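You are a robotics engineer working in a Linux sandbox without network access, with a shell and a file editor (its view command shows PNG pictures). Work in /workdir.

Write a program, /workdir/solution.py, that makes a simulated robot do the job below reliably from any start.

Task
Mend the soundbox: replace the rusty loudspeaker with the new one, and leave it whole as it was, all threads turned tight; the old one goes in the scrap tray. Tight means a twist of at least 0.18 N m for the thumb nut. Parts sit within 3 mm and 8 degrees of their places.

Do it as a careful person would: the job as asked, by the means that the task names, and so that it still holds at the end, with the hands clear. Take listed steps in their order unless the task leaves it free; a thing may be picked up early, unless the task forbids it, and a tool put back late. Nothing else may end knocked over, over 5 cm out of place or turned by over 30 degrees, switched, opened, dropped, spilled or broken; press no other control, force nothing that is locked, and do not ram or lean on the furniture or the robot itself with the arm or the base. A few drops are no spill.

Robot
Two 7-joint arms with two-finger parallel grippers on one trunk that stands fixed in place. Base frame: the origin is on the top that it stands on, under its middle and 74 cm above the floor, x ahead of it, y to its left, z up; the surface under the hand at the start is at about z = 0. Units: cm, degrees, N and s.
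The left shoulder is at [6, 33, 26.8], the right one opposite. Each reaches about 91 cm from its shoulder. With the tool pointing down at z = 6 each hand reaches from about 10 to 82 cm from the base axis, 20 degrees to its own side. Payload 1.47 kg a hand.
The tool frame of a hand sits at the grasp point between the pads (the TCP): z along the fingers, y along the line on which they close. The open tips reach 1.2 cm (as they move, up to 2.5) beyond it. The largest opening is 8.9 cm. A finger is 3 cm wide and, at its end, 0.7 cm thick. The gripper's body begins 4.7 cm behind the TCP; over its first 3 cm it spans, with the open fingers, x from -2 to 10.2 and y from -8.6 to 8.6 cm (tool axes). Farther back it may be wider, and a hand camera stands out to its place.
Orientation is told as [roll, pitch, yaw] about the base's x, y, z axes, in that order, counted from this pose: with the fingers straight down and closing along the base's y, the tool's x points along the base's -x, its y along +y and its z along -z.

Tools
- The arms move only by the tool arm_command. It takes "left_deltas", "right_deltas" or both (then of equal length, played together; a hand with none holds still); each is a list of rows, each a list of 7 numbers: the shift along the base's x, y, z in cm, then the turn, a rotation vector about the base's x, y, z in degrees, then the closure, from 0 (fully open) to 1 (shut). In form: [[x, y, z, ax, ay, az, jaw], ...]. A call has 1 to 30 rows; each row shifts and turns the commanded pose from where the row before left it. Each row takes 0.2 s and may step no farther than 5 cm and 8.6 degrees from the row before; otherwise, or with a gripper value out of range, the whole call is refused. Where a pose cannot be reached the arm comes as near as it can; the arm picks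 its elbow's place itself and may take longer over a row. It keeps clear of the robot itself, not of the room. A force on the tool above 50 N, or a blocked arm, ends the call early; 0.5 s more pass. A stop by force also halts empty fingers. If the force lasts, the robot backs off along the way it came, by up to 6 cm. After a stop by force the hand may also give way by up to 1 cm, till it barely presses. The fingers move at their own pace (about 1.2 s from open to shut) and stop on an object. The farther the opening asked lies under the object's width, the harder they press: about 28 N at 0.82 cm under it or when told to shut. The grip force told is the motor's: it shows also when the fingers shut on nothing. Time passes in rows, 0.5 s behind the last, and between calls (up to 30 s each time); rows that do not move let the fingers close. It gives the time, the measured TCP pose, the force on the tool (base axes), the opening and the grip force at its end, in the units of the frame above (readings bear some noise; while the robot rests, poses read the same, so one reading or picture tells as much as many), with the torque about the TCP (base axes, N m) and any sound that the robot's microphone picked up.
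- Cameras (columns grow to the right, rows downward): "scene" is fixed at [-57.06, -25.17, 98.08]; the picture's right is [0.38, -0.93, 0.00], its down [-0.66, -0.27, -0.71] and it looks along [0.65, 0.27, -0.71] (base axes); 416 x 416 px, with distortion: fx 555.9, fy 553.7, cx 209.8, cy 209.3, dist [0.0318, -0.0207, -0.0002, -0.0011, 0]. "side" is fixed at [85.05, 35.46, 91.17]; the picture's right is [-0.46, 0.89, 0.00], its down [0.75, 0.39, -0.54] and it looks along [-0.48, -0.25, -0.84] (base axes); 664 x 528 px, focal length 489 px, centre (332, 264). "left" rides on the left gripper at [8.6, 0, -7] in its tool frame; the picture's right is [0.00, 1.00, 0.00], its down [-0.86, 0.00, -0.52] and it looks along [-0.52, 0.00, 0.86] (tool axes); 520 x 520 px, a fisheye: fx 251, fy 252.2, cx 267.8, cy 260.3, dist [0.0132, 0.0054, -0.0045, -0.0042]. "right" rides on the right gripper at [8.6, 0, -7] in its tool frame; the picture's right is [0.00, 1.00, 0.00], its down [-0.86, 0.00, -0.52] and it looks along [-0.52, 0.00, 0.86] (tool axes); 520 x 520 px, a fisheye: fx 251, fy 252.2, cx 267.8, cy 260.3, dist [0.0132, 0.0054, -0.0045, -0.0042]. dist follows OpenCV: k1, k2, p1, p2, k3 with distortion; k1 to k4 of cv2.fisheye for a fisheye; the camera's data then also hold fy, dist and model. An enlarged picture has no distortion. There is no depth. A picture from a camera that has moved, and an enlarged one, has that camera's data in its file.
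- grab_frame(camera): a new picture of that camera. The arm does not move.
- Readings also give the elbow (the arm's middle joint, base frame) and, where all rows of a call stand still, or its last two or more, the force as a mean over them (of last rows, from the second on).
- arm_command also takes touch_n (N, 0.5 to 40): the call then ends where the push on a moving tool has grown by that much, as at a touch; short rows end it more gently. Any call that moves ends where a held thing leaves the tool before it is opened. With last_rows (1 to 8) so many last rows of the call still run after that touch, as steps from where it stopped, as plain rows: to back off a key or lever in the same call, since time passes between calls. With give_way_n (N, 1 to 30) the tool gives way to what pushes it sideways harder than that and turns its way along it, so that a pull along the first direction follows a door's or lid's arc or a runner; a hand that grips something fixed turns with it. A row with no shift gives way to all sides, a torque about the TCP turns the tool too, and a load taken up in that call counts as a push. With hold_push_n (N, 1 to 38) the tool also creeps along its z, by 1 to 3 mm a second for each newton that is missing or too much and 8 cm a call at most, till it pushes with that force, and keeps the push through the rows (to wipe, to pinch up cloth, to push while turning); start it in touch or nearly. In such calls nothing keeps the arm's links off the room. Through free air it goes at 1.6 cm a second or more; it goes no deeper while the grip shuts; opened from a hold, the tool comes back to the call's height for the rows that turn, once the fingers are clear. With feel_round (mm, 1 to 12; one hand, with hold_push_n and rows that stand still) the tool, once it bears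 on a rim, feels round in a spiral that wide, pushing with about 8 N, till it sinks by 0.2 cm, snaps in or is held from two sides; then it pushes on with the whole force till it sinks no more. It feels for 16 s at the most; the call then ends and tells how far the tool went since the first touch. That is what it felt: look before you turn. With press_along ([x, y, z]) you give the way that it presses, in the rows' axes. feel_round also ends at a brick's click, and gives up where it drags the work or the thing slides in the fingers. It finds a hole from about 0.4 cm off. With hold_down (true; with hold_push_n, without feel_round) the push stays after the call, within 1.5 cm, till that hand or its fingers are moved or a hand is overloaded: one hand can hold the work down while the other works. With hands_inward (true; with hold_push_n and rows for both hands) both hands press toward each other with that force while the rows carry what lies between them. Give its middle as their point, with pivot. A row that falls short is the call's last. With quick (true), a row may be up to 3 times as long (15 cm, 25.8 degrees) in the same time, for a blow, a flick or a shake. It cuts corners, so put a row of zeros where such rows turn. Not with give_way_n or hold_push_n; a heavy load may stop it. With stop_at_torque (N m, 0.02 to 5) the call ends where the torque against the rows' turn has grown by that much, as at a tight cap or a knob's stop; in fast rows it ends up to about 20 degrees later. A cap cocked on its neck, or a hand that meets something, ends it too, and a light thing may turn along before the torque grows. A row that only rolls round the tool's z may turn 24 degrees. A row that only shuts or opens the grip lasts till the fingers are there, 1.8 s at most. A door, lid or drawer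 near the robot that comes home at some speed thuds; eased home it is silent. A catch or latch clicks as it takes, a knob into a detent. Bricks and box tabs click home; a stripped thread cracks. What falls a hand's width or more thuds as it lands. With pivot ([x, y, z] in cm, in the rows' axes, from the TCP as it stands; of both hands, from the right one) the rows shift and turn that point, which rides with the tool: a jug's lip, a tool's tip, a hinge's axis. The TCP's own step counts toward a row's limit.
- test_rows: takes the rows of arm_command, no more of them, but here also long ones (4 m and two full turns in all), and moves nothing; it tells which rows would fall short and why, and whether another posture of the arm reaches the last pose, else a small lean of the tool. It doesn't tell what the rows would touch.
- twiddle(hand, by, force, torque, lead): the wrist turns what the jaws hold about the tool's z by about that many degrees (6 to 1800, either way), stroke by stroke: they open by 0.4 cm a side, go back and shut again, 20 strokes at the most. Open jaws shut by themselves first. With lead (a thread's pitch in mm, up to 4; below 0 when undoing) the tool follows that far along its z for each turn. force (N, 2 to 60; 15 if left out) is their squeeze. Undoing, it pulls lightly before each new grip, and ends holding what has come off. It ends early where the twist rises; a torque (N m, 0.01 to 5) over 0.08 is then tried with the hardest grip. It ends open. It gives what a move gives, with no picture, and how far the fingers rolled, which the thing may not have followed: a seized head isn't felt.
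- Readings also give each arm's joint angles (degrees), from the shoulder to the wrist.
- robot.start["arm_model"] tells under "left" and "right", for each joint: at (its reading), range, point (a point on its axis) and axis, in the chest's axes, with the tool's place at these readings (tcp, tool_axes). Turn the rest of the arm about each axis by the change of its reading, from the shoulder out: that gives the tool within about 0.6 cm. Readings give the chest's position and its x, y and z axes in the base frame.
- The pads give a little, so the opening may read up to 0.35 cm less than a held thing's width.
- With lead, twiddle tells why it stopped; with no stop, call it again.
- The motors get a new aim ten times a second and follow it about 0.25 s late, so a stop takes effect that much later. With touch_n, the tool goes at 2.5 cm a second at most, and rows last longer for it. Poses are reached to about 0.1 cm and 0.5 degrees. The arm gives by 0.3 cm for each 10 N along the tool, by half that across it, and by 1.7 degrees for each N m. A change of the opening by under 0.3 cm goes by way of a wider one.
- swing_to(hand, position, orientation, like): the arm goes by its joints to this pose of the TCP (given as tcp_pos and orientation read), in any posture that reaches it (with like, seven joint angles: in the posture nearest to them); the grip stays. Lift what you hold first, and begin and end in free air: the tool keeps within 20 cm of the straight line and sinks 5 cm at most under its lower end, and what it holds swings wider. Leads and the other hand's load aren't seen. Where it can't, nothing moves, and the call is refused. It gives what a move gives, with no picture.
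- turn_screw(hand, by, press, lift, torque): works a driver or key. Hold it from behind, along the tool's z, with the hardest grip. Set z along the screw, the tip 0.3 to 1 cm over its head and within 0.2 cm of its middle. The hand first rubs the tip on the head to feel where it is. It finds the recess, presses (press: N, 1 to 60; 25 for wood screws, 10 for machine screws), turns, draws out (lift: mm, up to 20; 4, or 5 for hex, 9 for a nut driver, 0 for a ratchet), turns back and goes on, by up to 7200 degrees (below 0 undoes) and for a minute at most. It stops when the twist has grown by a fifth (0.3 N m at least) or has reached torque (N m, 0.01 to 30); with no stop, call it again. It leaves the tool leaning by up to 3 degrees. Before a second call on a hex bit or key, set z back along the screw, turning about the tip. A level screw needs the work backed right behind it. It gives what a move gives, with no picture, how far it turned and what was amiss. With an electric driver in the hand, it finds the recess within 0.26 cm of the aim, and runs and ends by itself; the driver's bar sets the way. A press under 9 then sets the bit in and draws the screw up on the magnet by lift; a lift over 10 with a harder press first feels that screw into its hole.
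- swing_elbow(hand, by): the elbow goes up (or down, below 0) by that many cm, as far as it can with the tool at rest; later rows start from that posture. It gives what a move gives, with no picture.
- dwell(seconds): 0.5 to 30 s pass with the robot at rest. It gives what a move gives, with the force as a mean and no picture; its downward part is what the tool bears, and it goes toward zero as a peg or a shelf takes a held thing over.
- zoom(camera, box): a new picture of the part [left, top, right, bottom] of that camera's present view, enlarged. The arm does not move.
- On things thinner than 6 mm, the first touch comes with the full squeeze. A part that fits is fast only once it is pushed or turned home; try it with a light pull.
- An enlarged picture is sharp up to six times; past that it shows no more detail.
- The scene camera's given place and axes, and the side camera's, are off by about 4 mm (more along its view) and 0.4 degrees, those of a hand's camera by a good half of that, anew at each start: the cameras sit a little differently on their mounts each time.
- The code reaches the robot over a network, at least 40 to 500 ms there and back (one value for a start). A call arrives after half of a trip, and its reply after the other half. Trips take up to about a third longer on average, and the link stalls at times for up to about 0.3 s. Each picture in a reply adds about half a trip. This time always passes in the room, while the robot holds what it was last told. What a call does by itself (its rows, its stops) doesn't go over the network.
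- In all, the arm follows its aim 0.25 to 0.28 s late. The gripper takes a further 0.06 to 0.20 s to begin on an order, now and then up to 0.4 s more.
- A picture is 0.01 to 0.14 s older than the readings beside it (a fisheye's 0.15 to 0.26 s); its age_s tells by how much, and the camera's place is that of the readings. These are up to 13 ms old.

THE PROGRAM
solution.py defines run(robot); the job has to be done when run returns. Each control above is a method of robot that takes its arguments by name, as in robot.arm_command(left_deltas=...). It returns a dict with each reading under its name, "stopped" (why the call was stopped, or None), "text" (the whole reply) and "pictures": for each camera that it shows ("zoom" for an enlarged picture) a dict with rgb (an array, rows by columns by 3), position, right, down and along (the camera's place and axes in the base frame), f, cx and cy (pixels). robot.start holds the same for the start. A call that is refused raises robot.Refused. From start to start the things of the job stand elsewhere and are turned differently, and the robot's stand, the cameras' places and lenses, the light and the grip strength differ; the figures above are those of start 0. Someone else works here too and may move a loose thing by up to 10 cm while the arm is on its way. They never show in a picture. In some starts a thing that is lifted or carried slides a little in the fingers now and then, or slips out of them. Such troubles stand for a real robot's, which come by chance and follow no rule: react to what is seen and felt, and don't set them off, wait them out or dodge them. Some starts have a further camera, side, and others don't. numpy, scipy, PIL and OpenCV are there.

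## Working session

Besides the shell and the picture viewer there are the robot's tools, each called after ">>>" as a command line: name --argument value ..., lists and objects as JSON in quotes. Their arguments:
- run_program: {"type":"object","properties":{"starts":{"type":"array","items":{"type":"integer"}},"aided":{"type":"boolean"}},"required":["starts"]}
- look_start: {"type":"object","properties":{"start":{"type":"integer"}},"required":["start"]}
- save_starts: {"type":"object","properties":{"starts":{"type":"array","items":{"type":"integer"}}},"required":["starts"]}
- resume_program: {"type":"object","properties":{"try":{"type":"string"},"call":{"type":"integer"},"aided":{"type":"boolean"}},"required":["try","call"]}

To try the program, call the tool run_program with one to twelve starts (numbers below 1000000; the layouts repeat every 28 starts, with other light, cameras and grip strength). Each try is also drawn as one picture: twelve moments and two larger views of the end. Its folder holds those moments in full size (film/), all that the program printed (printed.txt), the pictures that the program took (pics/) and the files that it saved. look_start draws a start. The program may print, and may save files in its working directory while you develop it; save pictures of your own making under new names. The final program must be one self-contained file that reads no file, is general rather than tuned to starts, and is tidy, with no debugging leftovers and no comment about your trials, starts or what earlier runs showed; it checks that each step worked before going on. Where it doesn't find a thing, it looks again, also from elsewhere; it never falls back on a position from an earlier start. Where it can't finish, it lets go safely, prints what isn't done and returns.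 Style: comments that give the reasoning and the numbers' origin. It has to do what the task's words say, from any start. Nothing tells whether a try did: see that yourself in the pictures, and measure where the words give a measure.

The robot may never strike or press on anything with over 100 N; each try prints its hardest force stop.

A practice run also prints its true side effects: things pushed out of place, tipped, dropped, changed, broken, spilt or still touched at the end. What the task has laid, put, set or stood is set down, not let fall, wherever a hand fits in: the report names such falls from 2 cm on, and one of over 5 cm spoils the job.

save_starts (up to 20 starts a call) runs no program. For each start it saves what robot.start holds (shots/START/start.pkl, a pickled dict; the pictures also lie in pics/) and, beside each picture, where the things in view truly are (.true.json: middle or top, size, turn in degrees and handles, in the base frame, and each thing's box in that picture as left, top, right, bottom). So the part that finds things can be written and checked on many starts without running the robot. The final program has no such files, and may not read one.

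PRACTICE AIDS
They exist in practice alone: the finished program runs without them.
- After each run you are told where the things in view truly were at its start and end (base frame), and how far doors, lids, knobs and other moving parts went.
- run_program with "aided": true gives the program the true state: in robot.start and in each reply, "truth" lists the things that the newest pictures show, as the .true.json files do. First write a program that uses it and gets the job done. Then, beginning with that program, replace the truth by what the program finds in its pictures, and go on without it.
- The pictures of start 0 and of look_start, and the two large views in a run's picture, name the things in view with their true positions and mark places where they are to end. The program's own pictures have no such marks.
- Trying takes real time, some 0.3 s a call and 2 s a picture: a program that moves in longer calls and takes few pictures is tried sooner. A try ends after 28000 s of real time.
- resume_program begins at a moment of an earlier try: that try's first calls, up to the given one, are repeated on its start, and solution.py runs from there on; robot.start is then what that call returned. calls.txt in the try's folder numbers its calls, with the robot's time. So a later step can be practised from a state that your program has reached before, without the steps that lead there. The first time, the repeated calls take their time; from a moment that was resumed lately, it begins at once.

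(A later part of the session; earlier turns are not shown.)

```bash
cd /workdir; cat src/d_arm.py src/e_job.py
```

```text
# ---------------------------------------------------------------------------------------------------------------------
# The table and the arms
# ---------------------------------------------------------------------------------------------------------------------


# Bulges of a way (outward from the shoulder, upward, in roll) that take the hand round its arm's base or the mast.
STRAIGHT = (0, 0, 0)
DETOURS = list(product((0, 7, -5), (0, 8), (0, 80, -80)))


class Setback(Exception):
    """A step did not work out; it may be tried again after a new look."""


class Table:
    """A map, in cells of 1 cm, of where bare table was seen. The room is tight, so it also stands in for the walls."""

    def __init__(self, free_points):
        x, y = np.meshgrid(np.arange(-30.0, 100), np.arange(-90.0, 90), indexing="ij")
        self.points = np.dstack([x, y, 0 * x])
        self.bare = np.zeros(x.shape, bool)
        self.free_points = np.array(free_points)
        self.bounds = ConvexHull(self.free_points).equations

    def in_sight(self, view, slant):
        steep = norm(self.points[..., :2] - view.eye[:2], axis=2) < view.eye[2] * math.tan(math.radians(slant))
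        return steep & view.sees(self.points.reshape(-1, 3)).reshape(steep.shape)

    def add(self, view):
        bare = self.in_sight(view, 65) & view.shows("table", self.points)
        self.bare |= ndimage.binary_opening(ndimage.binary_closing(bare), np.ones((5, 5)))
        # Walls are flat, so none stands between two places that are free.
        self.bounds = ConvexHull(np.r_[self.points[self.bare][:, :2], self.free_points]).equations

    def room(self, xy):
        """How far a point is from the nearest place where a wall could be."""
        return -(self.bounds[:, :2] @ xy[:2] + self.bounds[:, 2]).max()

    def distances(self, things):
        """For each cell, how far it is from all that isn't known to be bare table."""
        bare = self.bare.copy()
        for thing in things:
            local = apply(inv(thing.pose), self.points)
            bare &= (abs(local[..., :2]) > thing.size[:2] / 2 + 0.5).any(-1)
        return ndimage.distance_transform_edt(bare)


class Arm:
    """One arm. Its hand's turn about the vertical is planned as a roll: 0 with the camera away from the shoulder."""

    def __init__(self, robot, readings, name):
        self.robot, self.readings, self.name = robot, readings, name
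        self.side = 1 if name == "left" else -1
        self.shoulder = np.array(robot.start["arm_model"][name]["point"][0][:2])
        self.closure = 0.0
        self.mount, self.focal_share = CAMERA_MOUNT, 1.0

    def call(self, control, **arguments):
        """Calls a control that moves this arm; returns why it stopped, or an empty text."""
        reply = getattr(self.robot, control)(**arguments)
        self.readings.update(reply)
        log_call(self, control, arguments, reply)  #DBG
        return reply["stopped"] or ""

    @property
    def gap(self):
        return self.readings[self.name + "_finger_gap"]

    @property
    def pose(self):
        T = pose(self.readings[self.name + "_tcp_pos"])
        T[:3, :3] = Rotation.from_euler("xyz", self.readings[self.name + "_orientation"], degrees=True).as_matrix()
        return T

    def polar(self, T):
        """A hand pose's bearing and distance from the shoulder, and its roll."""
        dx, dy = T[:2, 3] - self.shoulder
        bearing = math.degrees(math.atan2(dy, dx))
        return bearing, math.hypot(dx, dy), wrap(yaw_of(T) - bearing + 180)

    def from_polar(self, bearing, distance, z, roll):
        return pose([*(self.shoulder + distance * heading(bearing)), z], roll + bearing - 180)

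    @property
    def roll(self):
        """The present roll; the last joint tells which way round it is counted."""
        joint = self.side * self.readings[self.name + "_joint angles"][6]
        return joint + wrap(self.polar(self.pose)[2] - joint)

    def elbow(self, T):
        """Where the raised elbow is in plan, from the arm model's links (29.8 and 35.1, and 7.6 across the wrist)."""
        bearing, distance, _ = self.polar(T @ WRIST)
        out, up = distance - 7.6, (T @ WRIST)[2, 3] - 26.8
        span = math.hypot(out, up)
        opening = math.acos(np.clip((29.8 ** 2 + span ** 2 - 35.1 ** 2) / (2 * 29.8 * span), -1, 1))
        return self.shoulder + 29.8 * math.cos(math.atan2(up, out) + opening) * heading(bearing)

    def clearance(self, T, table):
        """The room left to the walls. Hand and wrist are about 9.5 in radius, the camera 4, the elbow 12."""
        balls = (T[:, 3], 9.5), ((T @ WRIST)[:, 3], 9.5), ((T @ CAMERA_MOUNT)[:, 3], 4), (self.elbow(T), 12)
        return min(table.room(point) - radius for point, radius in balls)

    def rows(self, goals, step, bulge=STRAIGHT):
        """Rows through the goals along straight lines, never past the roll's end. The first is bowed by bulge."""
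        start, roll, poses = self.pose, self.roll, [self.pose]
        for goal in goals:
            goal_roll = self.polar(goal)[2]
            leans = [six_of(T @ pose(yaw=-yaw_of(T)))[3:] for T in (start, goal)]

            def between(share):
                out, up, extra_roll = np.multiply(bulge, math.sin(math.pi * share))
                T = pose(start[:3, 3] + share * (goal[:3, 3] - start[:3, 3]))
                T[:3, 3] += [*(out * heading(self.polar(T)[0])), up]
                rolled = np.clip(roll + share * (goal_roll - roll) + extra_roll, min(-120, roll, goal_roll), max(120, roll, goal_roll))
                turned = pose(yaw=rolled + self.polar(T)[0] - 180)
                return nudge([*T[:3, 3], *(leans[0] + share * (leans[1] - leans[0]))]) @ turned

            shares = np.linspace(0, 1, 25)
            steps = differences([between(share) for share in shares])
            effort = np.maximum(norm(steps[:, :3], axis=1) / step, norm(steps[:, 3:], axis=1) / 7.5) + 1e-6
            effort = np.r_[0, np.cumsum(effort)]
            marks = np.linspace(0, effort[-1], math.ceil(effort[-1]) + 1)[1:]
            poses += [between(share) for share in np.interp(marks, effort, shares)]
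            start, roll, bulge = goal, goal_roll, STRAIGHT
        return differences(poses)

    def can(self, goals, bulge=STRAIGHT):
        rows = self.rows(goals, 4, bulge)
        batch = math.ceil(len(rows) / 30)
        merged = [[*part[:, :3].sum(0), *total_turn(part[:, 3:]), self.closure]
                  for part in np.split(rows, range(batch, len(rows), batch))]
        reply = self.robot.test_rows(**{self.name + "_deltas": np.array(merged).tolist()})
        log_test(self, goals, reply)  #DBG
        return "every row is in reach" in reply["text"]

    def play(self, rows, **options):
        """Runs rows. Returns whether the touch asked for ended them; any other stop is a setback."""
        rows = np.c_[rows, np.full(len(rows), self.closure)]
        for first in range(0, len(rows), 30):
            stopped = self.call("arm_command", **{self.name + "_deltas": rows[first:first + 30].tolist()}, **options)
            if "as much as was asked" in stopped:
                return True
            if stopped:
                raise Setback(f"the {self.name} arm was stopped: {stopped}")
        return False

    def move(self, *goals, step=3.0, bulge=STRAIGHT, **options):
        # A still row at the end lets the arm come to rest before a picture is taken.
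        touched = self.play(np.r_[self.rows(goals, step, bulge), np.zeros((1, 6))], **options)
        if not touched and norm(self.pose[:3, 3] - goals[-1][:3, 3]) > 1.0:
            raise Setback(f"the {self.name} arm fell short of its aim")
        return touched

    def rise(self, z, **options):
        """Goes straight up to a height, if it is lower."""
        by = z - self.pose[2, 3]
        count = math.ceil(by / 2.5)
        return by > 0.3 and self.play([[0, 0, by / count, 0, 0, 0]] * count, **options)

    def settle(self, goal, within):
        """The joints move in jumps of up to 1 mm at the hand, so small corrections are repeated till one lands well."""
        self.move(goal, step=0.5)
        for _ in range(8):
            error = differences([self.pose, goal])[0]
            if norm(error[:2]) + abs(math.radians(error[5])) * STUD_X / 2 < within:
                return
            self.play([error * 0.7])

    def spread(self, gap):
        """Opens the fingers to a gap; 0 grips with the full force."""
        self.closure = float(np.clip(1 - gap / 8.85, 0, 1))
        self.play(np.zeros((1, 6)))

    def straighten(self, goal):
        """Swings to a pose close by, into the posture with the elbow up over the shoulder."""
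        bearing, _, roll = self.polar(goal)
        stopped = self.call("swing_to", hand=self.name, position=goal[:3, 3].tolist(),
                            orientation=[0.0, 0.0, wrap(yaw_of(goal))],
                            like=[-self.side * bearing, -35, 0, 130, 0, 85, self.side * roll])
        if stopped:
            raise Setback(f"the {self.name} arm was stopped: {stopped}")


def differences(poses):
    """The shifts and turns, in the base's axes, from each pose to the next."""
    poses = np.array(poses)
    turns = Rotation.from_matrix(poses[1:, :3, :3] @ poses[:-1, :3, :3].transpose(0, 2, 1))
    return np.c_[np.diff(poses[:, :3, 3], axis=0), turns.as_rotvec(degrees=True)]


def total_turn(turns):
    total = np.eye(4)
    for turn in turns:
        total = nudge([0, 0, 0, *turn]) @ total
    return six_of(total)[3:]


def raised(T, by):
    return pose((0, 0, by)) @ T


def at_height(T, z):
    return raised(T, z - T[2, 3])

# ---------------------------------------------------------------------------------------------------------------------
# Seeing
# ---------------------------------------------------------------------------------------------------------------------

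HIGH = 39.0  # a TCP height that clears the leaflet (26.5) with a part in the hand
CLEAR = STUD_TOP + 2.5  # the height at which fingertips and carried parts pass over the work
GOOD_EDGES = 0.62  # a thing in plain view shows over 0.7 of its edges, a wrong guess seldom over 0.5


class Bench:
    """The robot at its table: what is where, and how to look at it and get to it."""

    def __init__(self, robot):
        self.robot, self.readings = robot, dict(robot.start)
        self.arms = {name: Arm(robot, self.readings, name) for name in ("left", "right")}
        self.arm = self.arms["left"]
        self.panel, self.tray, self.cover, self.strap = make_panel(), make_tray(), make_cover(), make_strap()
        self.old, self.new = make_speaker("rusty loudspeaker", "rust"), make_speaker("new loudspeaker", "brass")
        self.nuts = [make_nut(), make_nut()]
        self.things = [self.panel, self.tray, self.cover, self.strap, self.old, self.new, *self.nuts]
        # The parts on the panel, each with its place in the panel's axes.
        self.built = {part: pose((0, 0, part.seat)) for part in (self.old, self.strap, self.cover)}
        self.built.update({nut: pose((x, 0, nut.seat)) for nut, x in zip(self.nuts, (STUD_X, -STUD_X))})
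        self.carried, self.held = None, None  # the part in the hand, and its pose in the hand's axes

        views = {name: View(picture) for name, picture in robot.start["pictures"].items()}
        self.table_colours = {name: view.table_colour for name, view in views.items()}
        # The room is open right behind the robot, where the cameras are, and where the hands start.
        free = [(-25, 45), (-25, -45), *(view.eye[:2] for view in views.values())]
        free += [arm.pose[:2, 3] + 7 * heading(angle) for arm in self.arms.values() for angle in range(0, 360, 45)]
        self.table = Table(free)
        for name, view in views.items():
            self.table.add(self.mounted(view, name))

    @property
    def other_arm(self):
        return self.arms["right" if self.arm.name == "left" else "left"]

    def mounted(self, view, camera):
        """Gives a hand camera's view its calibration and its fingers. The TCP's reading is truer than its told place."""
        if camera in self.arms:
            arm = self.arms[camera]
            view.hand = view.camera @ inv(CAMERA_MOUNT)
            view.hand[:3, 3] = arm.pose[:3, 3]
            view.camera, view.focal = view.hand @ arm.mount, view.focal * arm.focal_share
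            view.screens = [(hand_shape(arm.gap), view.hand)]
        return view

    def wide(self, camera):
        picture = self.robot.grab_frame(camera=camera)["pictures"][camera]
        view = self.mounted(View(picture, self.table_colours[camera]), camera)
        self.table.add(view)
        return view

    def enlarged(self, points, camera=None):
        """An enlarged picture that takes in the points, or None where most of them are out of that camera's field."""
        camera = camera or self.arm.name
        lens = View(self.robot.start["pictures"][camera], self.table_colours[camera])
        if camera in self.arms:
            lens.camera = self.arms[camera].pose @ self.arms[camera].mount
        if not lens.inside(lens.project(points.mean(0)), 25) or lens.inside(lens.project(points)).mean() < 0.5:
            return None
        # The enlargement is a flat picture that spans the box's corners; 45 degrees off the axis it grows too coarse.
        local = apply(inv(lens.camera), points)
        flat = local[:, :2] / np.maximum(local[:, 2:], 1)
        limit = max(1.0, abs(flat.mean(0)).max() + 0.4)
        flat = np.clip(flat, -limit, limit)
        middle, half = (flat.min(0) + flat.max(0)) / 2, max(np.ptp(flat, axis=0).max() / 2, 0.09)
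        corners = lens.project(apply(lens.camera, np.c_[rectangle(2 * half, 2 * half, *middle), np.ones(4)]), limit=1.4)
        size = lens.rgb.shape[1::-1]
        box = np.r_[np.clip(np.sort(corners, axis=0)[1], 0, size), np.clip(np.sort(corners, axis=0)[2], 0, size)]
        picture = self.robot.zoom(camera=camera, box=box.tolist())
        return self.mounted(View(picture["pictures"]["zoom"], self.table_colours[camera]), camera)

    def screens(self, thing, T):
        """What may hide a thing at the pose T: the part in the hand, and what is built on the panel."""
        screens = [(self.carried, self.arm.pose @ self.held)] if self.carried not in (None, thing) else []
        panel = T if thing is self.panel else self.panel.pose
        if panel is not None:
            screens += [(part, panel @ place) for part, place in self.built.items() if part is not thing]
            screens += [(self.panel, panel)] * (thing is not self.panel)
        return screens

    def note(self, thing, T):
        """Keeps a thing's new pose, with the same end first as before."""
        if thing.pose is not None:
            T = T @ pose(yaw=round((yaw_of(thing.pose) - yaw_of(T)) / thing.symmetry) * thing.symmetry)
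        thing.pose = T
        if thing is self.panel:
            for part, place in self.built.items():
                part.pose = T @ place

    def recognise(self, thing, view, guesses, freedom):
        """Fits a thing in a picture, and keeps its pose if edges and colours both bear it out."""
        screens = self.screens(thing, guesses[0])
        T, edges = best_fit(view, thing, guesses, freedom, screens)
        colours = colour_score(view, thing, T, self.screens(thing, T))
        log_fit(self, view, thing, T, edges, colours)  #DBG
        if edges < GOOD_EDGES or edges + colours < 1.3:
            return False
        rest = thing.seat if thing in self.built else 0
        if not thing.width or abs(T[2, 3] - rest) < 0.2 and tilt_of(T) < 3:
            T = at_known_height(view, thing, T, rest, screens)
        self.note(thing, T)
        return True

    def check(self, thing, view=None):
        """Looks whether a thing is about where it should be, and measures it there."""
        view = view or self.enlarged(thing.corners(thing.pose, 1.2))
        freedom = LOOSE if thing.width else FLAT
        if thing in self.nuts and tilt_of(thing.pose) < 5:
            freedom = (0.6, 0.6, 0.2, 2, 2, 8)
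        shifts = [(0, 0), (0.6, 0), (-0.6, 0), (0, 0.6), (0, -0.6)]
        guesses = [thing.pose @ pose((x, y, 0), yaw) for x, y in shifts for yaw in (0, 15)[:1 + (thing in self.nuts)]]
        return view is not None and self.recognise(thing, view, guesses, freedom)

    def is_mistaken(self, thing, T, view):
        """Whether a nut at the pose T would be in line with the other nut, or with the brass of the new speaker."""
        if thing not in self.nuts:
            return False
        others = [apply(nut.pose, NUT_MIDDLE) for nut in self.nuts if nut is not thing]
        others += [apply(self.new.pose, (x, 0, 1)) for x in (-5, 0, 5)] * (self.new not in self.built)
        ray = apply(T, NUT_MIDDLE) - view.eye
        return norm(np.cross(others - view.eye, ray), axis=1).min() < 2 * norm(ray)

    def spot(self, thing, view, camera):
        """Seeks a thing in a wide picture, and enlarges the likeliest places to make sure."""
        near, radius = ((35, 0), 62) if thing.pose is None else (thing.pose[:3, 3], 40)
        found = search(view, thing, near, radius)
        if self.panel.pose is not None and thing.width:
            # A part that has slipped may have come to lie on the work.
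            top = max([self.panel.size[2]] + [part.seat + min(part.size[2], 4.5) for part in self.built if part.seat < thing.seat])
            found += search(view, thing, self.panel.pose[:3, 3], 10, top, 2)
        ranked = []
        for score, T in found:
            if not self.is_mistaken(thing, T, view):
                guesses = leanings(view, thing, T)[::3] if thing.width else [T]
                ranked.append((score + best_fit(view, thing, guesses, LOOSE if thing.width else FLAT, self.screens(thing, T))[1] / 2, T))
        for _, T in sorted(ranked, key=lambda entry: -entry[0])[:2]:
            close = self.enlarged(thing.corners(T, 3), camera)
            if close is None:
                continue
            for _, T in search(close, thing, T[:3, 3], 3, T[2, 3], 1):
                if self.is_mistaken(thing, T, close):
                    continue
                turned = [T @ pose((x, 0, 0), yaw) for x in (0, 0.5, -0.5) for yaw in (0, 7, -7)]
                if thing.width and self.recognise(thing, close, leanings(close, thing, T) + turned, LOOSE):
                    return True
                if not thing.width and self.recognise(thing, close, turned, FLAT):
                    return True
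        return False

    def find(self, things, arms):
        """Looks for things through every camera, and then from new viewpoints with the given arms."""
        missing, unseen = list(things), norm(self.table.points[..., :2] - (25, 0), axis=2) < 60
        cameras = sorted(self.table_colours, key=lambda name: (name != self.arm.name, name not in self.arms))
        for _ in range(7):
            for camera in cameras:
                view = self.wide(camera)
                missing = [thing for thing in missing if not self.spot(thing, view, camera)]
                if not missing:
                    return
                if camera in self.arms:
                    unseen &= ~self.table.in_sight(view, 40)
            cameras = [self.change_viewpoint(arms, unseen).name]
        raise Setback(f"the {missing[0].name} is nowhere to be seen")

    def change_viewpoint(self, arms, unseen):
        """Takes one of the hands to the safe pose that shows most of what is unseen; returns its arm."""
        lens, options = View(self.robot.start["pictures"]["left"], np.zeros(3)), []
        cells = self.table.points[unseen & ndimage.binary_fill_holes(ndimage.binary_dilation(self.table.bare, iterations=8))][::7]
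        for arm, bearing, distance, roll in product(arms, range(-90, 91, 18), (26, 36, 48), (-110, -55, 0, 55, 110)):
            goal = arm.from_polar(bearing, distance, HIGH, roll)
            if arm.clearance(goal, self.table) > 1:
                lens.camera = goal @ CAMERA_MOUNT
                steep = norm(cells[:, :2] - lens.eye[:2], axis=1) < 0.8 * lens.eye[2]
                options.append(((steep & (lens.project(cells)[:, 1] < 340) & lens.sees(cells)).sum(), arm, goal))
        for arm in arms:
            arm.rise(HIGH)
        for _, arm, goal in sorted(options, key=lambda option: -option[0])[:25]:
            if arm.can([goal]):
                arm.move(goal)
                return arm
        raise Setback("there is no safe place to look from")

    # -----------------------------------------------------------------------------------------------------------------
    # Getting about
    # -----------------------------------------------------------------------------------------------------------------

    def awkwardness(self, T):
        """0 for an easy hand pose; it grows with the roll, near the ends of the reach and near walls."""
        arm = self.arm
        _, distance, roll = arm.polar(T @ WRIST)
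        cost = (roll / 130) ** 4 + max(0, 24 - distance) / 4 + max(0, distance - 62) / 6
        return cost + max(0, -arm.clearance(raised(T, 8), self.table)) / 2

    def obstruction(self, hand, gap, part):
        """How deep the hand, at a pose and an opening, would be in the table or in things other than a part."""
        points = apply(hand, hand_underside(gap))
        others = [thing for thing in self.things if thing is not part and norm(thing.pose[:2, 3] - hand[:2, 3]) < 25]
        return max([0.1 - points[:, 2].min(), 0] + [thing.depth(apply(inv(thing.pose), points)) for thing in others])

    def make_way(self, sites):
        """Parks the idle arm high, clear of the walls, and far from the lines along which the other one reaches."""
        idle, options = self.other_arm, []
        reach = np.concatenate([np.linspace(self.arm.shoulder, site[:2], 12) for site in sites])
        for bearing, distance, roll in product(range(-90, 91, 10), (23, 28, 34, 42), (-100, -50, 0, 50, 100)):
            goal = idle.from_polar(bearing, distance, HIGH + 9, roll)
            if idle.clearance(goal, self.table) > 1:
                room = min(norm(reach - point[:2], axis=1).min() for point in (goal[:, 3], (goal @ CAMERA_MOUNT)[:, 3]))
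                options.append((min(room, 34) - 0.05 * norm(goal[:2, 3] - idle.pose[:2, 3]) - 0.005 * abs(roll - idle.roll), goal))
        for _, goal in sorted(options, key=lambda option: -option[0])[:20]:
            if idle.can([goal]):
                idle.move(goal)
                return

    def travel_height(self):
        lowest = self.carried.corners(self.held)[:, 2].min() if self.carried else 0
        return CLEAR + max(2.5, -lowest)

    def go(self, options):
        """Of some options, each a pose to go to and those to follow, goes to the first within reach, and returns it."""
        arm = self.arm
        for bulges in ([STRAIGHT, (7, 0, 0)], DETOURS):
            for (hover, *goals), bulge in product(options, bulges):
                near = norm(hover[:2, 3] - arm.pose[:2, 3]) < 1.5
                z = max(hover[2, 3], arm.pose[2, 3] if near or arm.pose[2, 3] > 26 else self.travel_height())
                arm.rise(z)
                way = [at_height(hover, z), hover]
                if arm.can(way + goals, bulge):
                    arm.move(*way, bulge=bulge)
                    return hover, *goals
            if bulges is not DETOURS:
                self.make_way([arm.pose[:, 3], self.panel.pose[:, 3], options[0][0][:, 3]])
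        raise Setback("the place is out of reach")

    def begin(self):
        """Finds the work, chooses the arm for it, and calibrates that arm's camera."""
        for arm in self.arms.values():
            arm.rise(HIGH)
            # The wrists start near the end of their roll, where the elbow would swing out to make up for it.
            bearing, distance, _ = arm.polar(arm.pose)
            arm.straighten(arm.from_polar(bearing, distance - 3, arm.pose[2, 3], np.clip(arm.roll, -120, 120)))
        self.find([self.panel, self.new, self.tray], list(self.arms.values()))
        sites = [thing.pose[:, 3] for thing in (*self.nuts, self.new, self.tray)]

        def unfitness(arm):
            distances = np.array([norm(site[:2] - arm.shoulder) for site in sites])
            return (np.maximum(20 - distances, 0) * 4 + np.maximum(distances - 55, 0)).sum() + distances.mean() / 10

        self.arm = min(self.arms.values(), key=unfitness)
        self.make_way(sites)
        for _ in range(3):
            if self.calibrate():
                return
        raise Setback("the hand camera could not be calibrated")

    def view_panel(self, roll=None, shift=0.0, z=19.0):
        """Brings the camera over the panel, from where all its outline shows, and measures it; returns the picture."""
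        for _ in range(3):
            middle = pose([*self.panel.pose[:2, 3], z], yaw_of(self.panel.pose))
            if roll is None:
                poses = sorted((middle, middle @ pose(yaw=180)), key=self.awkwardness)
            else:
                poses = [self.arm.from_polar(*self.arm.polar(middle)[:2], z, share * roll) for share in (1, 0.5, 0)]
            self.go([[T @ pose((x, y, 0))] for T in poses for x, y in ((4, shift), (0, 0))])
            view = self.enlarged(self.panel.corners(self.panel.pose, 0.5))
            if self.check(self.panel, view):
                return view
            self.find([self.panel], [self.arm])
        raise Setback("the panel could not be measured")

    def calibrate(self):
        """The camera sits some mm off its told place. Its true mount is the one with which all views of the box agree."""
        arm, seen = self.arm, []
        sense = 1 if arm.roll > 0 else -1
        for roll, shift, z in ((85, 0, 29), (85, 0, 16), (30, 4, 16), (-30, -4, 16), (-85, 0, 19)):
            view = self.view_panel(sense * roll, shift, z)
            # Each view is first fitted freely on its own, to find out which edge is which.
            for thing in (self.panel, self.cover):
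                screens = self.screens(thing, thing.pose)
                T, _ = fit([view], thing, thing.pose, (0.5, 0.5, 0.5, 0.5, 0.5, 2), screens, (10, 6, 4, 3, 2))
                seen.append((thing, Edges(view, thing, T, screens, 8).match(2), view.focal / arm.focal_share))

        def misfit(x):
            panel = self.panel.pose @ pose((x[7], x[8], 0), x[9])
            poses = {self.panel: panel, self.cover: panel @ pose((x[10], x[11], self.cover.seat), x[12])}
            errors = [x[:7] / [0.3, 0.3, 0.5, 0.3, 0.3, 0.3, 0.005]]
            for thing, edges, focal in seen:
                edges.view.focal = focal * (1 + x[6])
                errors.append(edges.misfit(poses[thing], edges.view.hand @ CAMERA_MOUNT @ nudge(x[:6])) * edges.trust ** 0.5)
            return np.concatenate(errors)

        result = least_squares(misfit, np.zeros(13), loss="soft_l1", x_scale=[1] * 6 + [0.01] + [1] * 6, max_nfev=30)
        log("calibration", r2(result.x[:6]), round(result.x[6], 4), r2(result.x[7:]), np.percentile(abs(result.fun), 85).round(2))  #DBG
        # The views disagree if the box was moved in between.
        if np.percentile(abs(result.fun), 85) > 1.5:
            return False
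        arm.mount, arm.focal_share = CAMERA_MOUNT @ nudge(result.x[:6]), 1 + result.x[6]
        self.note(self.panel, self.panel.pose @ pose((*result.x[7:9], 0), result.x[9]))
        return True
```

```bash
cd /workdir; cat src/a_geo.py src/c_things.py
```

```text
import math
from itertools import product

import cv2
import numpy as np
from scipy import ndimage
from scipy.optimize import least_squares
from scipy.spatial import ConvexHull
from scipy.spatial.transform import Rotation

# ---------------------------------------------------------------------------------------------------------------------
# Poses: 4 x 4 matrices, lengths in cm, angles in degrees
# ---------------------------------------------------------------------------------------------------------------------


def pose(xyz=(0, 0, 0), yaw=0.0):
    """A level pose."""
    return nudge([*xyz, 0, 0, yaw])


def nudge(six):
    """The pose made of a shift and a rotation vector."""
    T = np.eye(4)
    T[:3, :3] = cv2.Rodrigues(np.radians(np.asarray(six[3:], float)))[0]
    T[:3, 3] = six[:3]
    return T


def pitched(angle, about=(0, 0, 0)):
    """The turn about a line along y through a point."""
    return pose(about) @ nudge([0, 0, 0, 0, angle, 0]) @ inv(pose(about))


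def six_of(T):
    return np.r_[T[:3, 3], Rotation.from_matrix(T[:3, :3]).as_rotvec(degrees=True)]


def apply(T, points):
    return np.asarray(points, float) @ T[:3, :3].T + T[:3, 3]


def yaw_of(T):
    return math.degrees(math.atan2(T[1, 0], T[0, 0]))


def tilt_of(T):
    return math.degrees(math.acos(np.clip(T[2, 2], -1, 1)))


def wrap(angle, period=360):
    return (angle + period / 2) % period - period / 2


def heading(angle):
    return np.array([math.cos(math.radians(angle)), math.sin(math.radians(angle))])


inv = np.linalg.inv
norm = np.linalg.norm

# A hand's pose is kept as the robot tells it: level at yaw 0 when the fingers point down and close along y. In these
# axes z runs back from the fingers to the wrist, and the camera is on the -x side (the data sheet's mount, turned).
CAMERA_MOUNT = np.array([[0, 0.8558, 0.5173, -8.6], [1, 0, 0, 0], [0, 0.5173, -0.8558, 7.0], [0, 0, 0, 1]])
WRIST = pose((0, 0, 24.7))

# ---------------------------------------------------------------------------------------------------------------------
# Shapes: convex prisms that hide what lies behind them, and the edges by which they are recognised
# ---------------------------------------------------------------------------------------------------------------------

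# Steps in (red, green, blue) across an edge.
ANY, LIGHTER, DARKER, REDDER, YELLOWER = (0, 0, 0), (1, 1, 1), (-1, -1, -1), (1, -1, 0), (1, 0, -1.6)


def rectangle(length, width, x=0.0, y=0.0):
    return np.array([[1, -1], [1, 1], [-1, 1], [-1, -1]]) * [length / 2, width / 2] + [x, y]


def oval(length, width=None, x=0.0, corners=24):
    angles = (np.arange(corners) + 0.5) * 2 * np.pi / corners
    return np.c_[np.cos(angles) * length / 2 + x, np.sin(angles) * (width or length) / 2]


def outward(outline):
    """The outward normals of an anticlockwise outline's sides."""
    sides = np.roll(outline, -1, 0) - outline
    return np.c_[sides[:, 1], -sides[:, 0], np.zeros(len(sides))] / norm(sides, axis=1)[:, None]


class Shape:
    """A thing's solids and edges, in its own axes: x along its length, z up, the origin under its middle."""

    def __init__(self):
        self.solids = []
        self.edges = np.zeros((0, 16))

    def solid(self, outline, low, high, top=1.0, sides=0.0, foot=0.0, shades=(ANY, ANY, ANY)):
        """Adds a prism; top, sides and foot weigh its edges, of which the lower ones count only at its image's border.

        shades are those of its top against the background, of its top against a side, and of a side at its foot.
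        """
        normals, up = outward(outline), np.array([0, 0, 1])
        planes = np.c_[normals, -(normals[:, :2] * outline).sum(1)]
        self.solids.append(np.r_[planes, [[0, 0, 1, -high], [0, 0, -1, low]]])
        for i, (corner, after) in enumerate(zip(outline, np.roll(outline, -1, 0))):
            self.edge([*corner, high], [*after, high], top, up, normals[i], shades[0])
            self.edge([*corner, high], [*after, high], top / 2, up, -normals[i], shades[1])
            self.edge([*corner, low], [*after, low], foot, normals[i], -up, shades[2])
            self.edge([*corner, low], [*corner, high], sides, normals[i], normals[i - 1])
        return self

    def mark(self, outline, z, weight=1.0, shade=ANY):
        """Adds an anticlockwise outline on a face; shade says how its inside differs from what is around it."""
        for corner, after in zip(outline, np.roll(outline, -1, 0)):
            self.edge([*corner, z], [*after, z], weight, [0, 0, 1], [0, 0, 0], shade)
        return self

    def edge(self, start, end, weight, face, other_face, shade=ANY):
        """Adds an edge, which shows when just one of the two faces is turned to the eye."""
        if weight:
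            self.edges = np.r_[self.edges, [[*start, *end, *face, *other_face, weight, *shade]]]

    def hides(self, eye, points):
        """Which of the points (own axes) lie behind a solid, seen from the eye."""
        hidden = np.zeros(len(points), bool)
        for planes in self.solids:
            at_eye = planes[:, :3] @ eye + planes[:, 3] + 0.01
            at_point = points @ planes[:, :3].T + planes[:, 3] + 0.01
            crossing = at_eye / (at_eye - at_point + 1e-12)
            enter = np.where(at_eye > 0, np.where(at_point < 0, crossing, 2), 0).max(1)
            leave = np.where((at_eye <= 0) & (at_point > 0), crossing, 1).min(1)
            hidden |= enter < leave
        return hidden

    def depth(self, points, margin=0.15):
        """How far the deepest of the points (own axes) lies under the top of a solid."""
        depth = 0.0
        for planes in self.solids:
            beyond = points @ planes[:-1, :3].T + planes[:-1, 3]
            depth = max(depth, -beyond[(beyond[:, :-1] < margin).all(1), -1].min(initial=0))
        return depth

    def samples(self, eye, spacing):
        """Points along the edges that face the eye, with their directions, weights and shades."""
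        start, end = self.edges[:, :3], self.edges[:, 3:6]
        facing = [((eye - start) * self.edges[:, k:k + 3]).sum(1) > 0 for k in (6, 9)]
        length = norm(end - start, axis=1)
        count = np.where(facing[0] != facing[1], np.maximum(np.round(length / spacing), 1), 0).astype(int)
        which = np.repeat(np.arange(len(count)), count)
        share = (np.arange(len(which)) - np.repeat(np.cumsum(count) - count, count) + 0.5) / count[which]
        along = (end - start)[which]
        weight = self.edges[which, 12] * np.minimum(length / np.maximum(count, 1) / spacing, 1)[which]
        # Seen from below, an outline runs the other way round.
        shade = self.edges[which, 13:] * np.sign(eye[2] - start[which, 2:])
        return start[which] + share[:, None] * along, along / length[which, None], weight, shade


def finger_reach(gap):
    """How far the tips stand beyond the TCP at an opening (measured on the table)."""
    return float(np.interp(gap, [2.7, 3.6, 4.4, 6.2, 8.85], [2.5, 2.47, 2.37, 2.07, 1.24]))


def hand_underside(gap):
    """Points on the lowest faces of the fingers, their links, the gripper's body, the camera and the wrist."""
    tip, half = -finger_reach(gap), gap / 2
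    faces = [(-1.5, 1.5, half, half + 0.7, tip), (-1.5, 1.5, half, half + 1.7, tip + 1.7),
             (-2, 2, half, half + 4.2, tip + 3.8), (-2, 2, 0, half + 4.2, 4.7), (2, 10.2, 0, 2.6, 4.7),
             (-5, -2, 0, 4, 7.7)]
    return np.array([(x, side * y, z) for x0, x1, y0, y1, z in faces for side in (1, -1)
                     for x in -np.linspace(x0, x1, int((x1 - x0) / 0.6) + 2) for y in np.linspace(y0, y1, int((y1 - y0) / 0.6) + 2)])


def hand_shape(gap):
    """What the gripper hides from its own camera, a little oversize."""
    shape, tip = Shape(), -finger_reach(gap)
    for side, (width, thick, low) in product((1, -1), ((3.3, 1.0, -0.15), (3.0, 1.7, 1.6), (3.8, 4.5, 3.6))):
        shape.solid(rectangle(width, thick, 0, side * (gap / 2 - 0.08 + thick / 2)), tip + low, 8, top=0)
    return shape.solid(rectangle(8, 18, -0.4), 4.3, 9, top=0)

# ---------------------------------------------------------------------------------------------------------------------
# The things of the job. Their sizes were measured in enlarged pictures and between the fingers.
# ---------------------------------------------------------------------------------------------------------------------

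STUD_X = 5.9  # the two studs stand this far from the panel's middle
STUD_TOP = 9.0
NUT_MIDDLE = (0, 0, 0.95)  # of the nut's rim, which stands on a hub 0.5 high
HOLE = 0.6  # square holes, on studs of 0.4: 1 mm of play each way

# How far a first guess may be off (x, y, z, then turns about them), for a thing that lies flat and for one that may not.
FLAT = (1, 1, 0.4, 0.4, 0.4, 6)
LEVEL = (0.3, 0.3, 0, 0, 0, 1)
LOOSE = (1, 1, 0.8, 8, 6, 6)


class Thing(Shape):
    """A shape with its colours, the way to hold it, and its pose as last seen."""

    def __init__(self, name, size, seat=0.0, width=0.0, grip=0.0, plate=0.0, symmetry=180):
        super().__init__()
        self.name = name
        self.size = np.array(size)
        self.seat = seat  # the height of its underside when it is built in
        self.width = width  # between the pads
        self.grip = grip  # the height of the TCP over its underside
        self.plate = plate  # the height over its underside at which the studs enter it
        self.symmetry = symmetry
        self.spots = []
        self.pose = None

    def paint(self, colours, z, *places):
        """Notes the colours to be seen at some places, and at their mirror images in both axes."""
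        mirrored = {(x * i, y * j) for x, y in places for i in (1, -1) for j in (1, -1)}
        self.spots.append((colours, z, np.array(sorted(mirrored), float)))
        return self

    def holes(self, z):
        for x in (STUD_X, -STUD_X):
            self.mark(rectangle(HOLE, HOLE, x), z, weight=3)
        return self

    def corners(self, T, margin=0.0):
        outline = rectangle(*(self.size[:2] + 2 * margin))
        return apply(T, np.r_[np.c_[outline, np.zeros(4)], np.c_[outline, np.full(4, self.size[2])]])


def make_panel():
    panel = Thing("panel", (23, 13, 2.8))
    panel.solid(rectangle(23, 13), 0, 0.4, top=0.4).solid(rectangle(21, 11), 0.4, 2.8, sides=1, foot=1, shades=(REDDER, LIGHTER, DARKER))
    for x in (STUD_X, -STUD_X):
        panel.solid(oval(0.6, x=x, corners=6), 2.8, STUD_TOP, top=0)
    panel.paint("brown", 2.8, (9.3, 4.3), (5, 4.5), (0, 4.5), (9.3, 0)).paint("brown black rust brass", 2.8, (4, 1))
    return panel.paint("table", 0, (14, 0), (13.5, 6), (8, 9), (0, 9))


def make_speaker(name, colour):
    speaker = Thing(name, (13.4, 5, 3.1), seat=2.8, width=3.6, grip=4.3)
    speaker.solid(rectangle(13.4, 5), 0, 0.3).holes(0.3).mark(oval(9, 4.4), 0.63, 0.3, DARKER)
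    speaker.solid(oval(3.6), 1.9, 2.8, top=0).solid(oval(3.22), 2.8, 3.1)
    speaker.paint(colour, 0.9, (5.5, 1.3), (4, 1.9)).paint(colour, 3.7, (0.6, 0.6))
    return speaker.paint("black", 1.5, (3, 0.9)).paint("table tan red brown", 0.5, (8.5, 0), (5.5, 4.2))


def make_strap():
    strap = Thing("clamp strap", (13.4, 1.8, 1.1), seat=5.9, width=1.78, grip=2.8)
    strap.solid(rectangle(13.4, 1.8), 0, 0.3).holes(0.3).solid(rectangle(3.83, 1.78), 0.3, 1.1, foot=1)
    strap.paint("red", 1.1, (1.3, 0.3)).paint("steel glare", 0.3, (3.3, 0.3), (4.8, 0.3))
    return strap.paint("table brown black tan", 0, (0, 2.6), (4, 2))


def make_cover():
    cover = Thing("rear cover", (14.6, 5.9, 5.85), seat=2.8, width=1.62, grip=7.25, plate=4.2)
    cover.solid(rectangle(14.6, 5.9), 0, 4.48, sides=1, foot=1).holes(4.48)
    cover.solid(rectangle(3.6, 1.62), 4.48, 5.85, top=0)
    for x in (2.5, 3, 3.5, 4):
        cover.mark(rectangle(0.13, 4.4, x), 4.48, 0.3, LIGHTER).mark(rectangle(0.13, 4.4, -x), 4.48, 0.3, LIGHTER)
    cover.paint("black", 4.48, (6.3, 2), (1, 2)).paint("black", 0, (6.3, 2), (0, 2))
    return cover.paint("table brown tan red", 2.2, (10.5, 0), (5, 6.2))


def make_nut():
    nut = Thing("thumb nut", (2.6, 2.6, 1.45), seat=7.3, width=2.6, grip=2.75, symmetry=30)
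    # Its chamfer makes a second edge 0.5 mm inside the outline, but only at the outline does the colour change.
    nut.solid(oval(2.62, corners=12), 0.5, 1.41, sides=1, foot=1, shades=(YELLOWER, ANY, YELLOWER)).mark(oval(0.58, corners=12), 1.45, 0.3)
    nut.solid(oval(1.6, corners=12), 0, 0.5, top=0, sides=0.5, foot=0.5)
    return nut.paint("brass glare", 1.45, (0.55, 0.55)).paint("table brown black tan red", 0.7, (2.8, 0), (2, 2), (0, 2.8))


def make_tray():
    tray = Thing("scrap tray", (20, 13, 3))
    tray.solid(rectangle(19, 12), 0, 0.4, top=0)
    for side in (1, -1):
        tray.edge([8.5 * side, -6.5 * side, 3], [-8.5 * side, -6.5 * side, 3], 1, [0, 0, 1], [0, 0, 0])
        tray.edge([10 * side, -5 * side, 3], [10 * side, 5 * side, 3], 1, [0, 0, 1], [0, 0, 0])
        tray.solid(rectangle(19.4, 0.3, y=6.15 * side), 0, 2.8, top=0).solid(rectangle(0.3, 12.4, 9.65 * side), 0, 2.8, top=0)
    tray.paint("red", 1.5, (8.7, 5.2), (4, 5.2), (0, 5.2), (8.7, 0))
    return tray.paint("table", 1.5, (12, 0), (12, 5), (7, 8.5), (0, 8.5))


def search(view, thing, near, radius, height=0.0, count=4):
    """The level poses within radius of a point at which the picture best shows a thing's colours, with their scores."""
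    cell = 0.5 if thing.size[1] < 10 else 1.0
    border = int(16 / cell)
    axis = np.arange(-int(radius / cell) - border, int(radius / cell) + border + 1) * cell
    x, y = np.meshgrid(near[0] + axis, near[1] + axis, indexing="ij")
    layers = []
    for colours, z, places in thing.spots:
        points = np.c_[x.ravel(), y.ravel(), np.full(x.size, z + height)]
        # What is out of sight speaks neither for nor against.
        layer = np.where(view.sees(points), view.shows(colours, points), 0.35).astype(np.float32)
        layers.append((cv2.GaussianBlur(layer.reshape(x.shape), (0, 0), 0.35 / cell), places))
    yaws, inner = np.arange(0, thing.symmetry, 7.5 if thing.symmetry > 30 else 30), len(axis) - 2 * border
    scores = np.ones((len(yaws), inner, inner), np.float32)
    for score, yaw in zip(scores, yaws):
        for layer, places in layers:
            shifts = np.round(places @ pose(yaw=yaw)[:2, :2].T / cell).astype(int) + border
            score *= 0.15 + 0.85 * sum(layer[i:i + inner, j:j + inner] for i, j in shifts) / len(shifts)
    found = []
    for _ in range(count):
        k, i, j = np.unravel_index(scores.argmax(), scores.shape)
        score = float(scores[k, i, j]) ** (1 / len(layers))
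        found.append((score, pose((x[i + border, j + border], y[i + border, j + border], height), yaws[k])))
        around = int(3 / cell)
        scores[:, max(i - around, 0):i + around + 1, max(j - around, 0):j + around + 1] = 0
    return [(score, T) for score, T in found if score > 0.55]


def colour_score(view, thing, T, screens=()):
    """How well the picture shows a thing's colours at a pose, as far as they are in sight; on the scale of search."""
    shares = []
    for colours, z, places in thing.spots:
        points = apply(T, np.c_[places, np.full(len(places), z)])
        shown = view.shows(colours, points)[view.sees(points, screens)]
        shares.append(0.15 + 0.85 * (shown.sum() + 0.3) / (len(shown) + 0.5))
    return float(np.prod(shares) ** (1 / len(shares)))


def at_known_height(view, thing, T, z, screens=()):
    """One picture tells distance worst of all; this slides a fit along the line of sight to a level pose at a height."""
    ray = view.eye - apply(T, [0, 0, thing.size[2] / 2])
    level = pose(T[:3, 3] + ray * (z - T[2, 3]) / ray[2], yaw_of(T))
    return fit([view], thing, level, LEVEL, screens, (3, 2))[0]


def best_fit(view, thing, guesses, freedom, screens=()):
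    """Fits a thing from several guesses; returns the best pose and the share of its edges that the picture shows."""
    reach = float(np.clip(0.6 * view.scale(guesses[0][:3, 3]), 5, 16))
    rough = [fit([view], thing, T, freedom, screens, (reach, reach * 0.7, reach * 0.4, 3), 7) for T in guesses]
    rough.sort(key=lambda result: -result[1])
    return max((fit([view], thing, T, freedom, screens, (4, 3, 2)) for T, _ in rough[:2]), key=lambda result: result[1])


def leanings(view, thing, T):
    """A level pose, and the same one propped up at a side or an end, in the same place in the picture."""
    poses, middle = [], T[:3, 3] + [0, 0, 1.2]
    for roll, pitch in product((0, 11, -11, 22, -22), (0, 10, -10)):
        leaning = T @ nudge([0, 0, 0, roll, pitch, 0])
        rise = T[2, 3] - thing.corners(leaning)[:, 2].min()
        ray = view.eye - middle
        leaning[:3, 3] += ray / ray[2] * (rise - 0.6) + [0, 0, 0.6]
        poses.append(leaning)
    if thing.symmetry < 180:
        # A nut can also lean steeply, or stand on its rim.
        poses += [T @ pose((0, 0, 0.3), yaw) @ pitched(pitch, NUT_MIDDLE) @ pose(yaw=spin)
                  for yaw in range(0, 360, 30) for pitch, spin in ((35, 0), (35, 15), (60, 0), (90, 0))]
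    return poses
```

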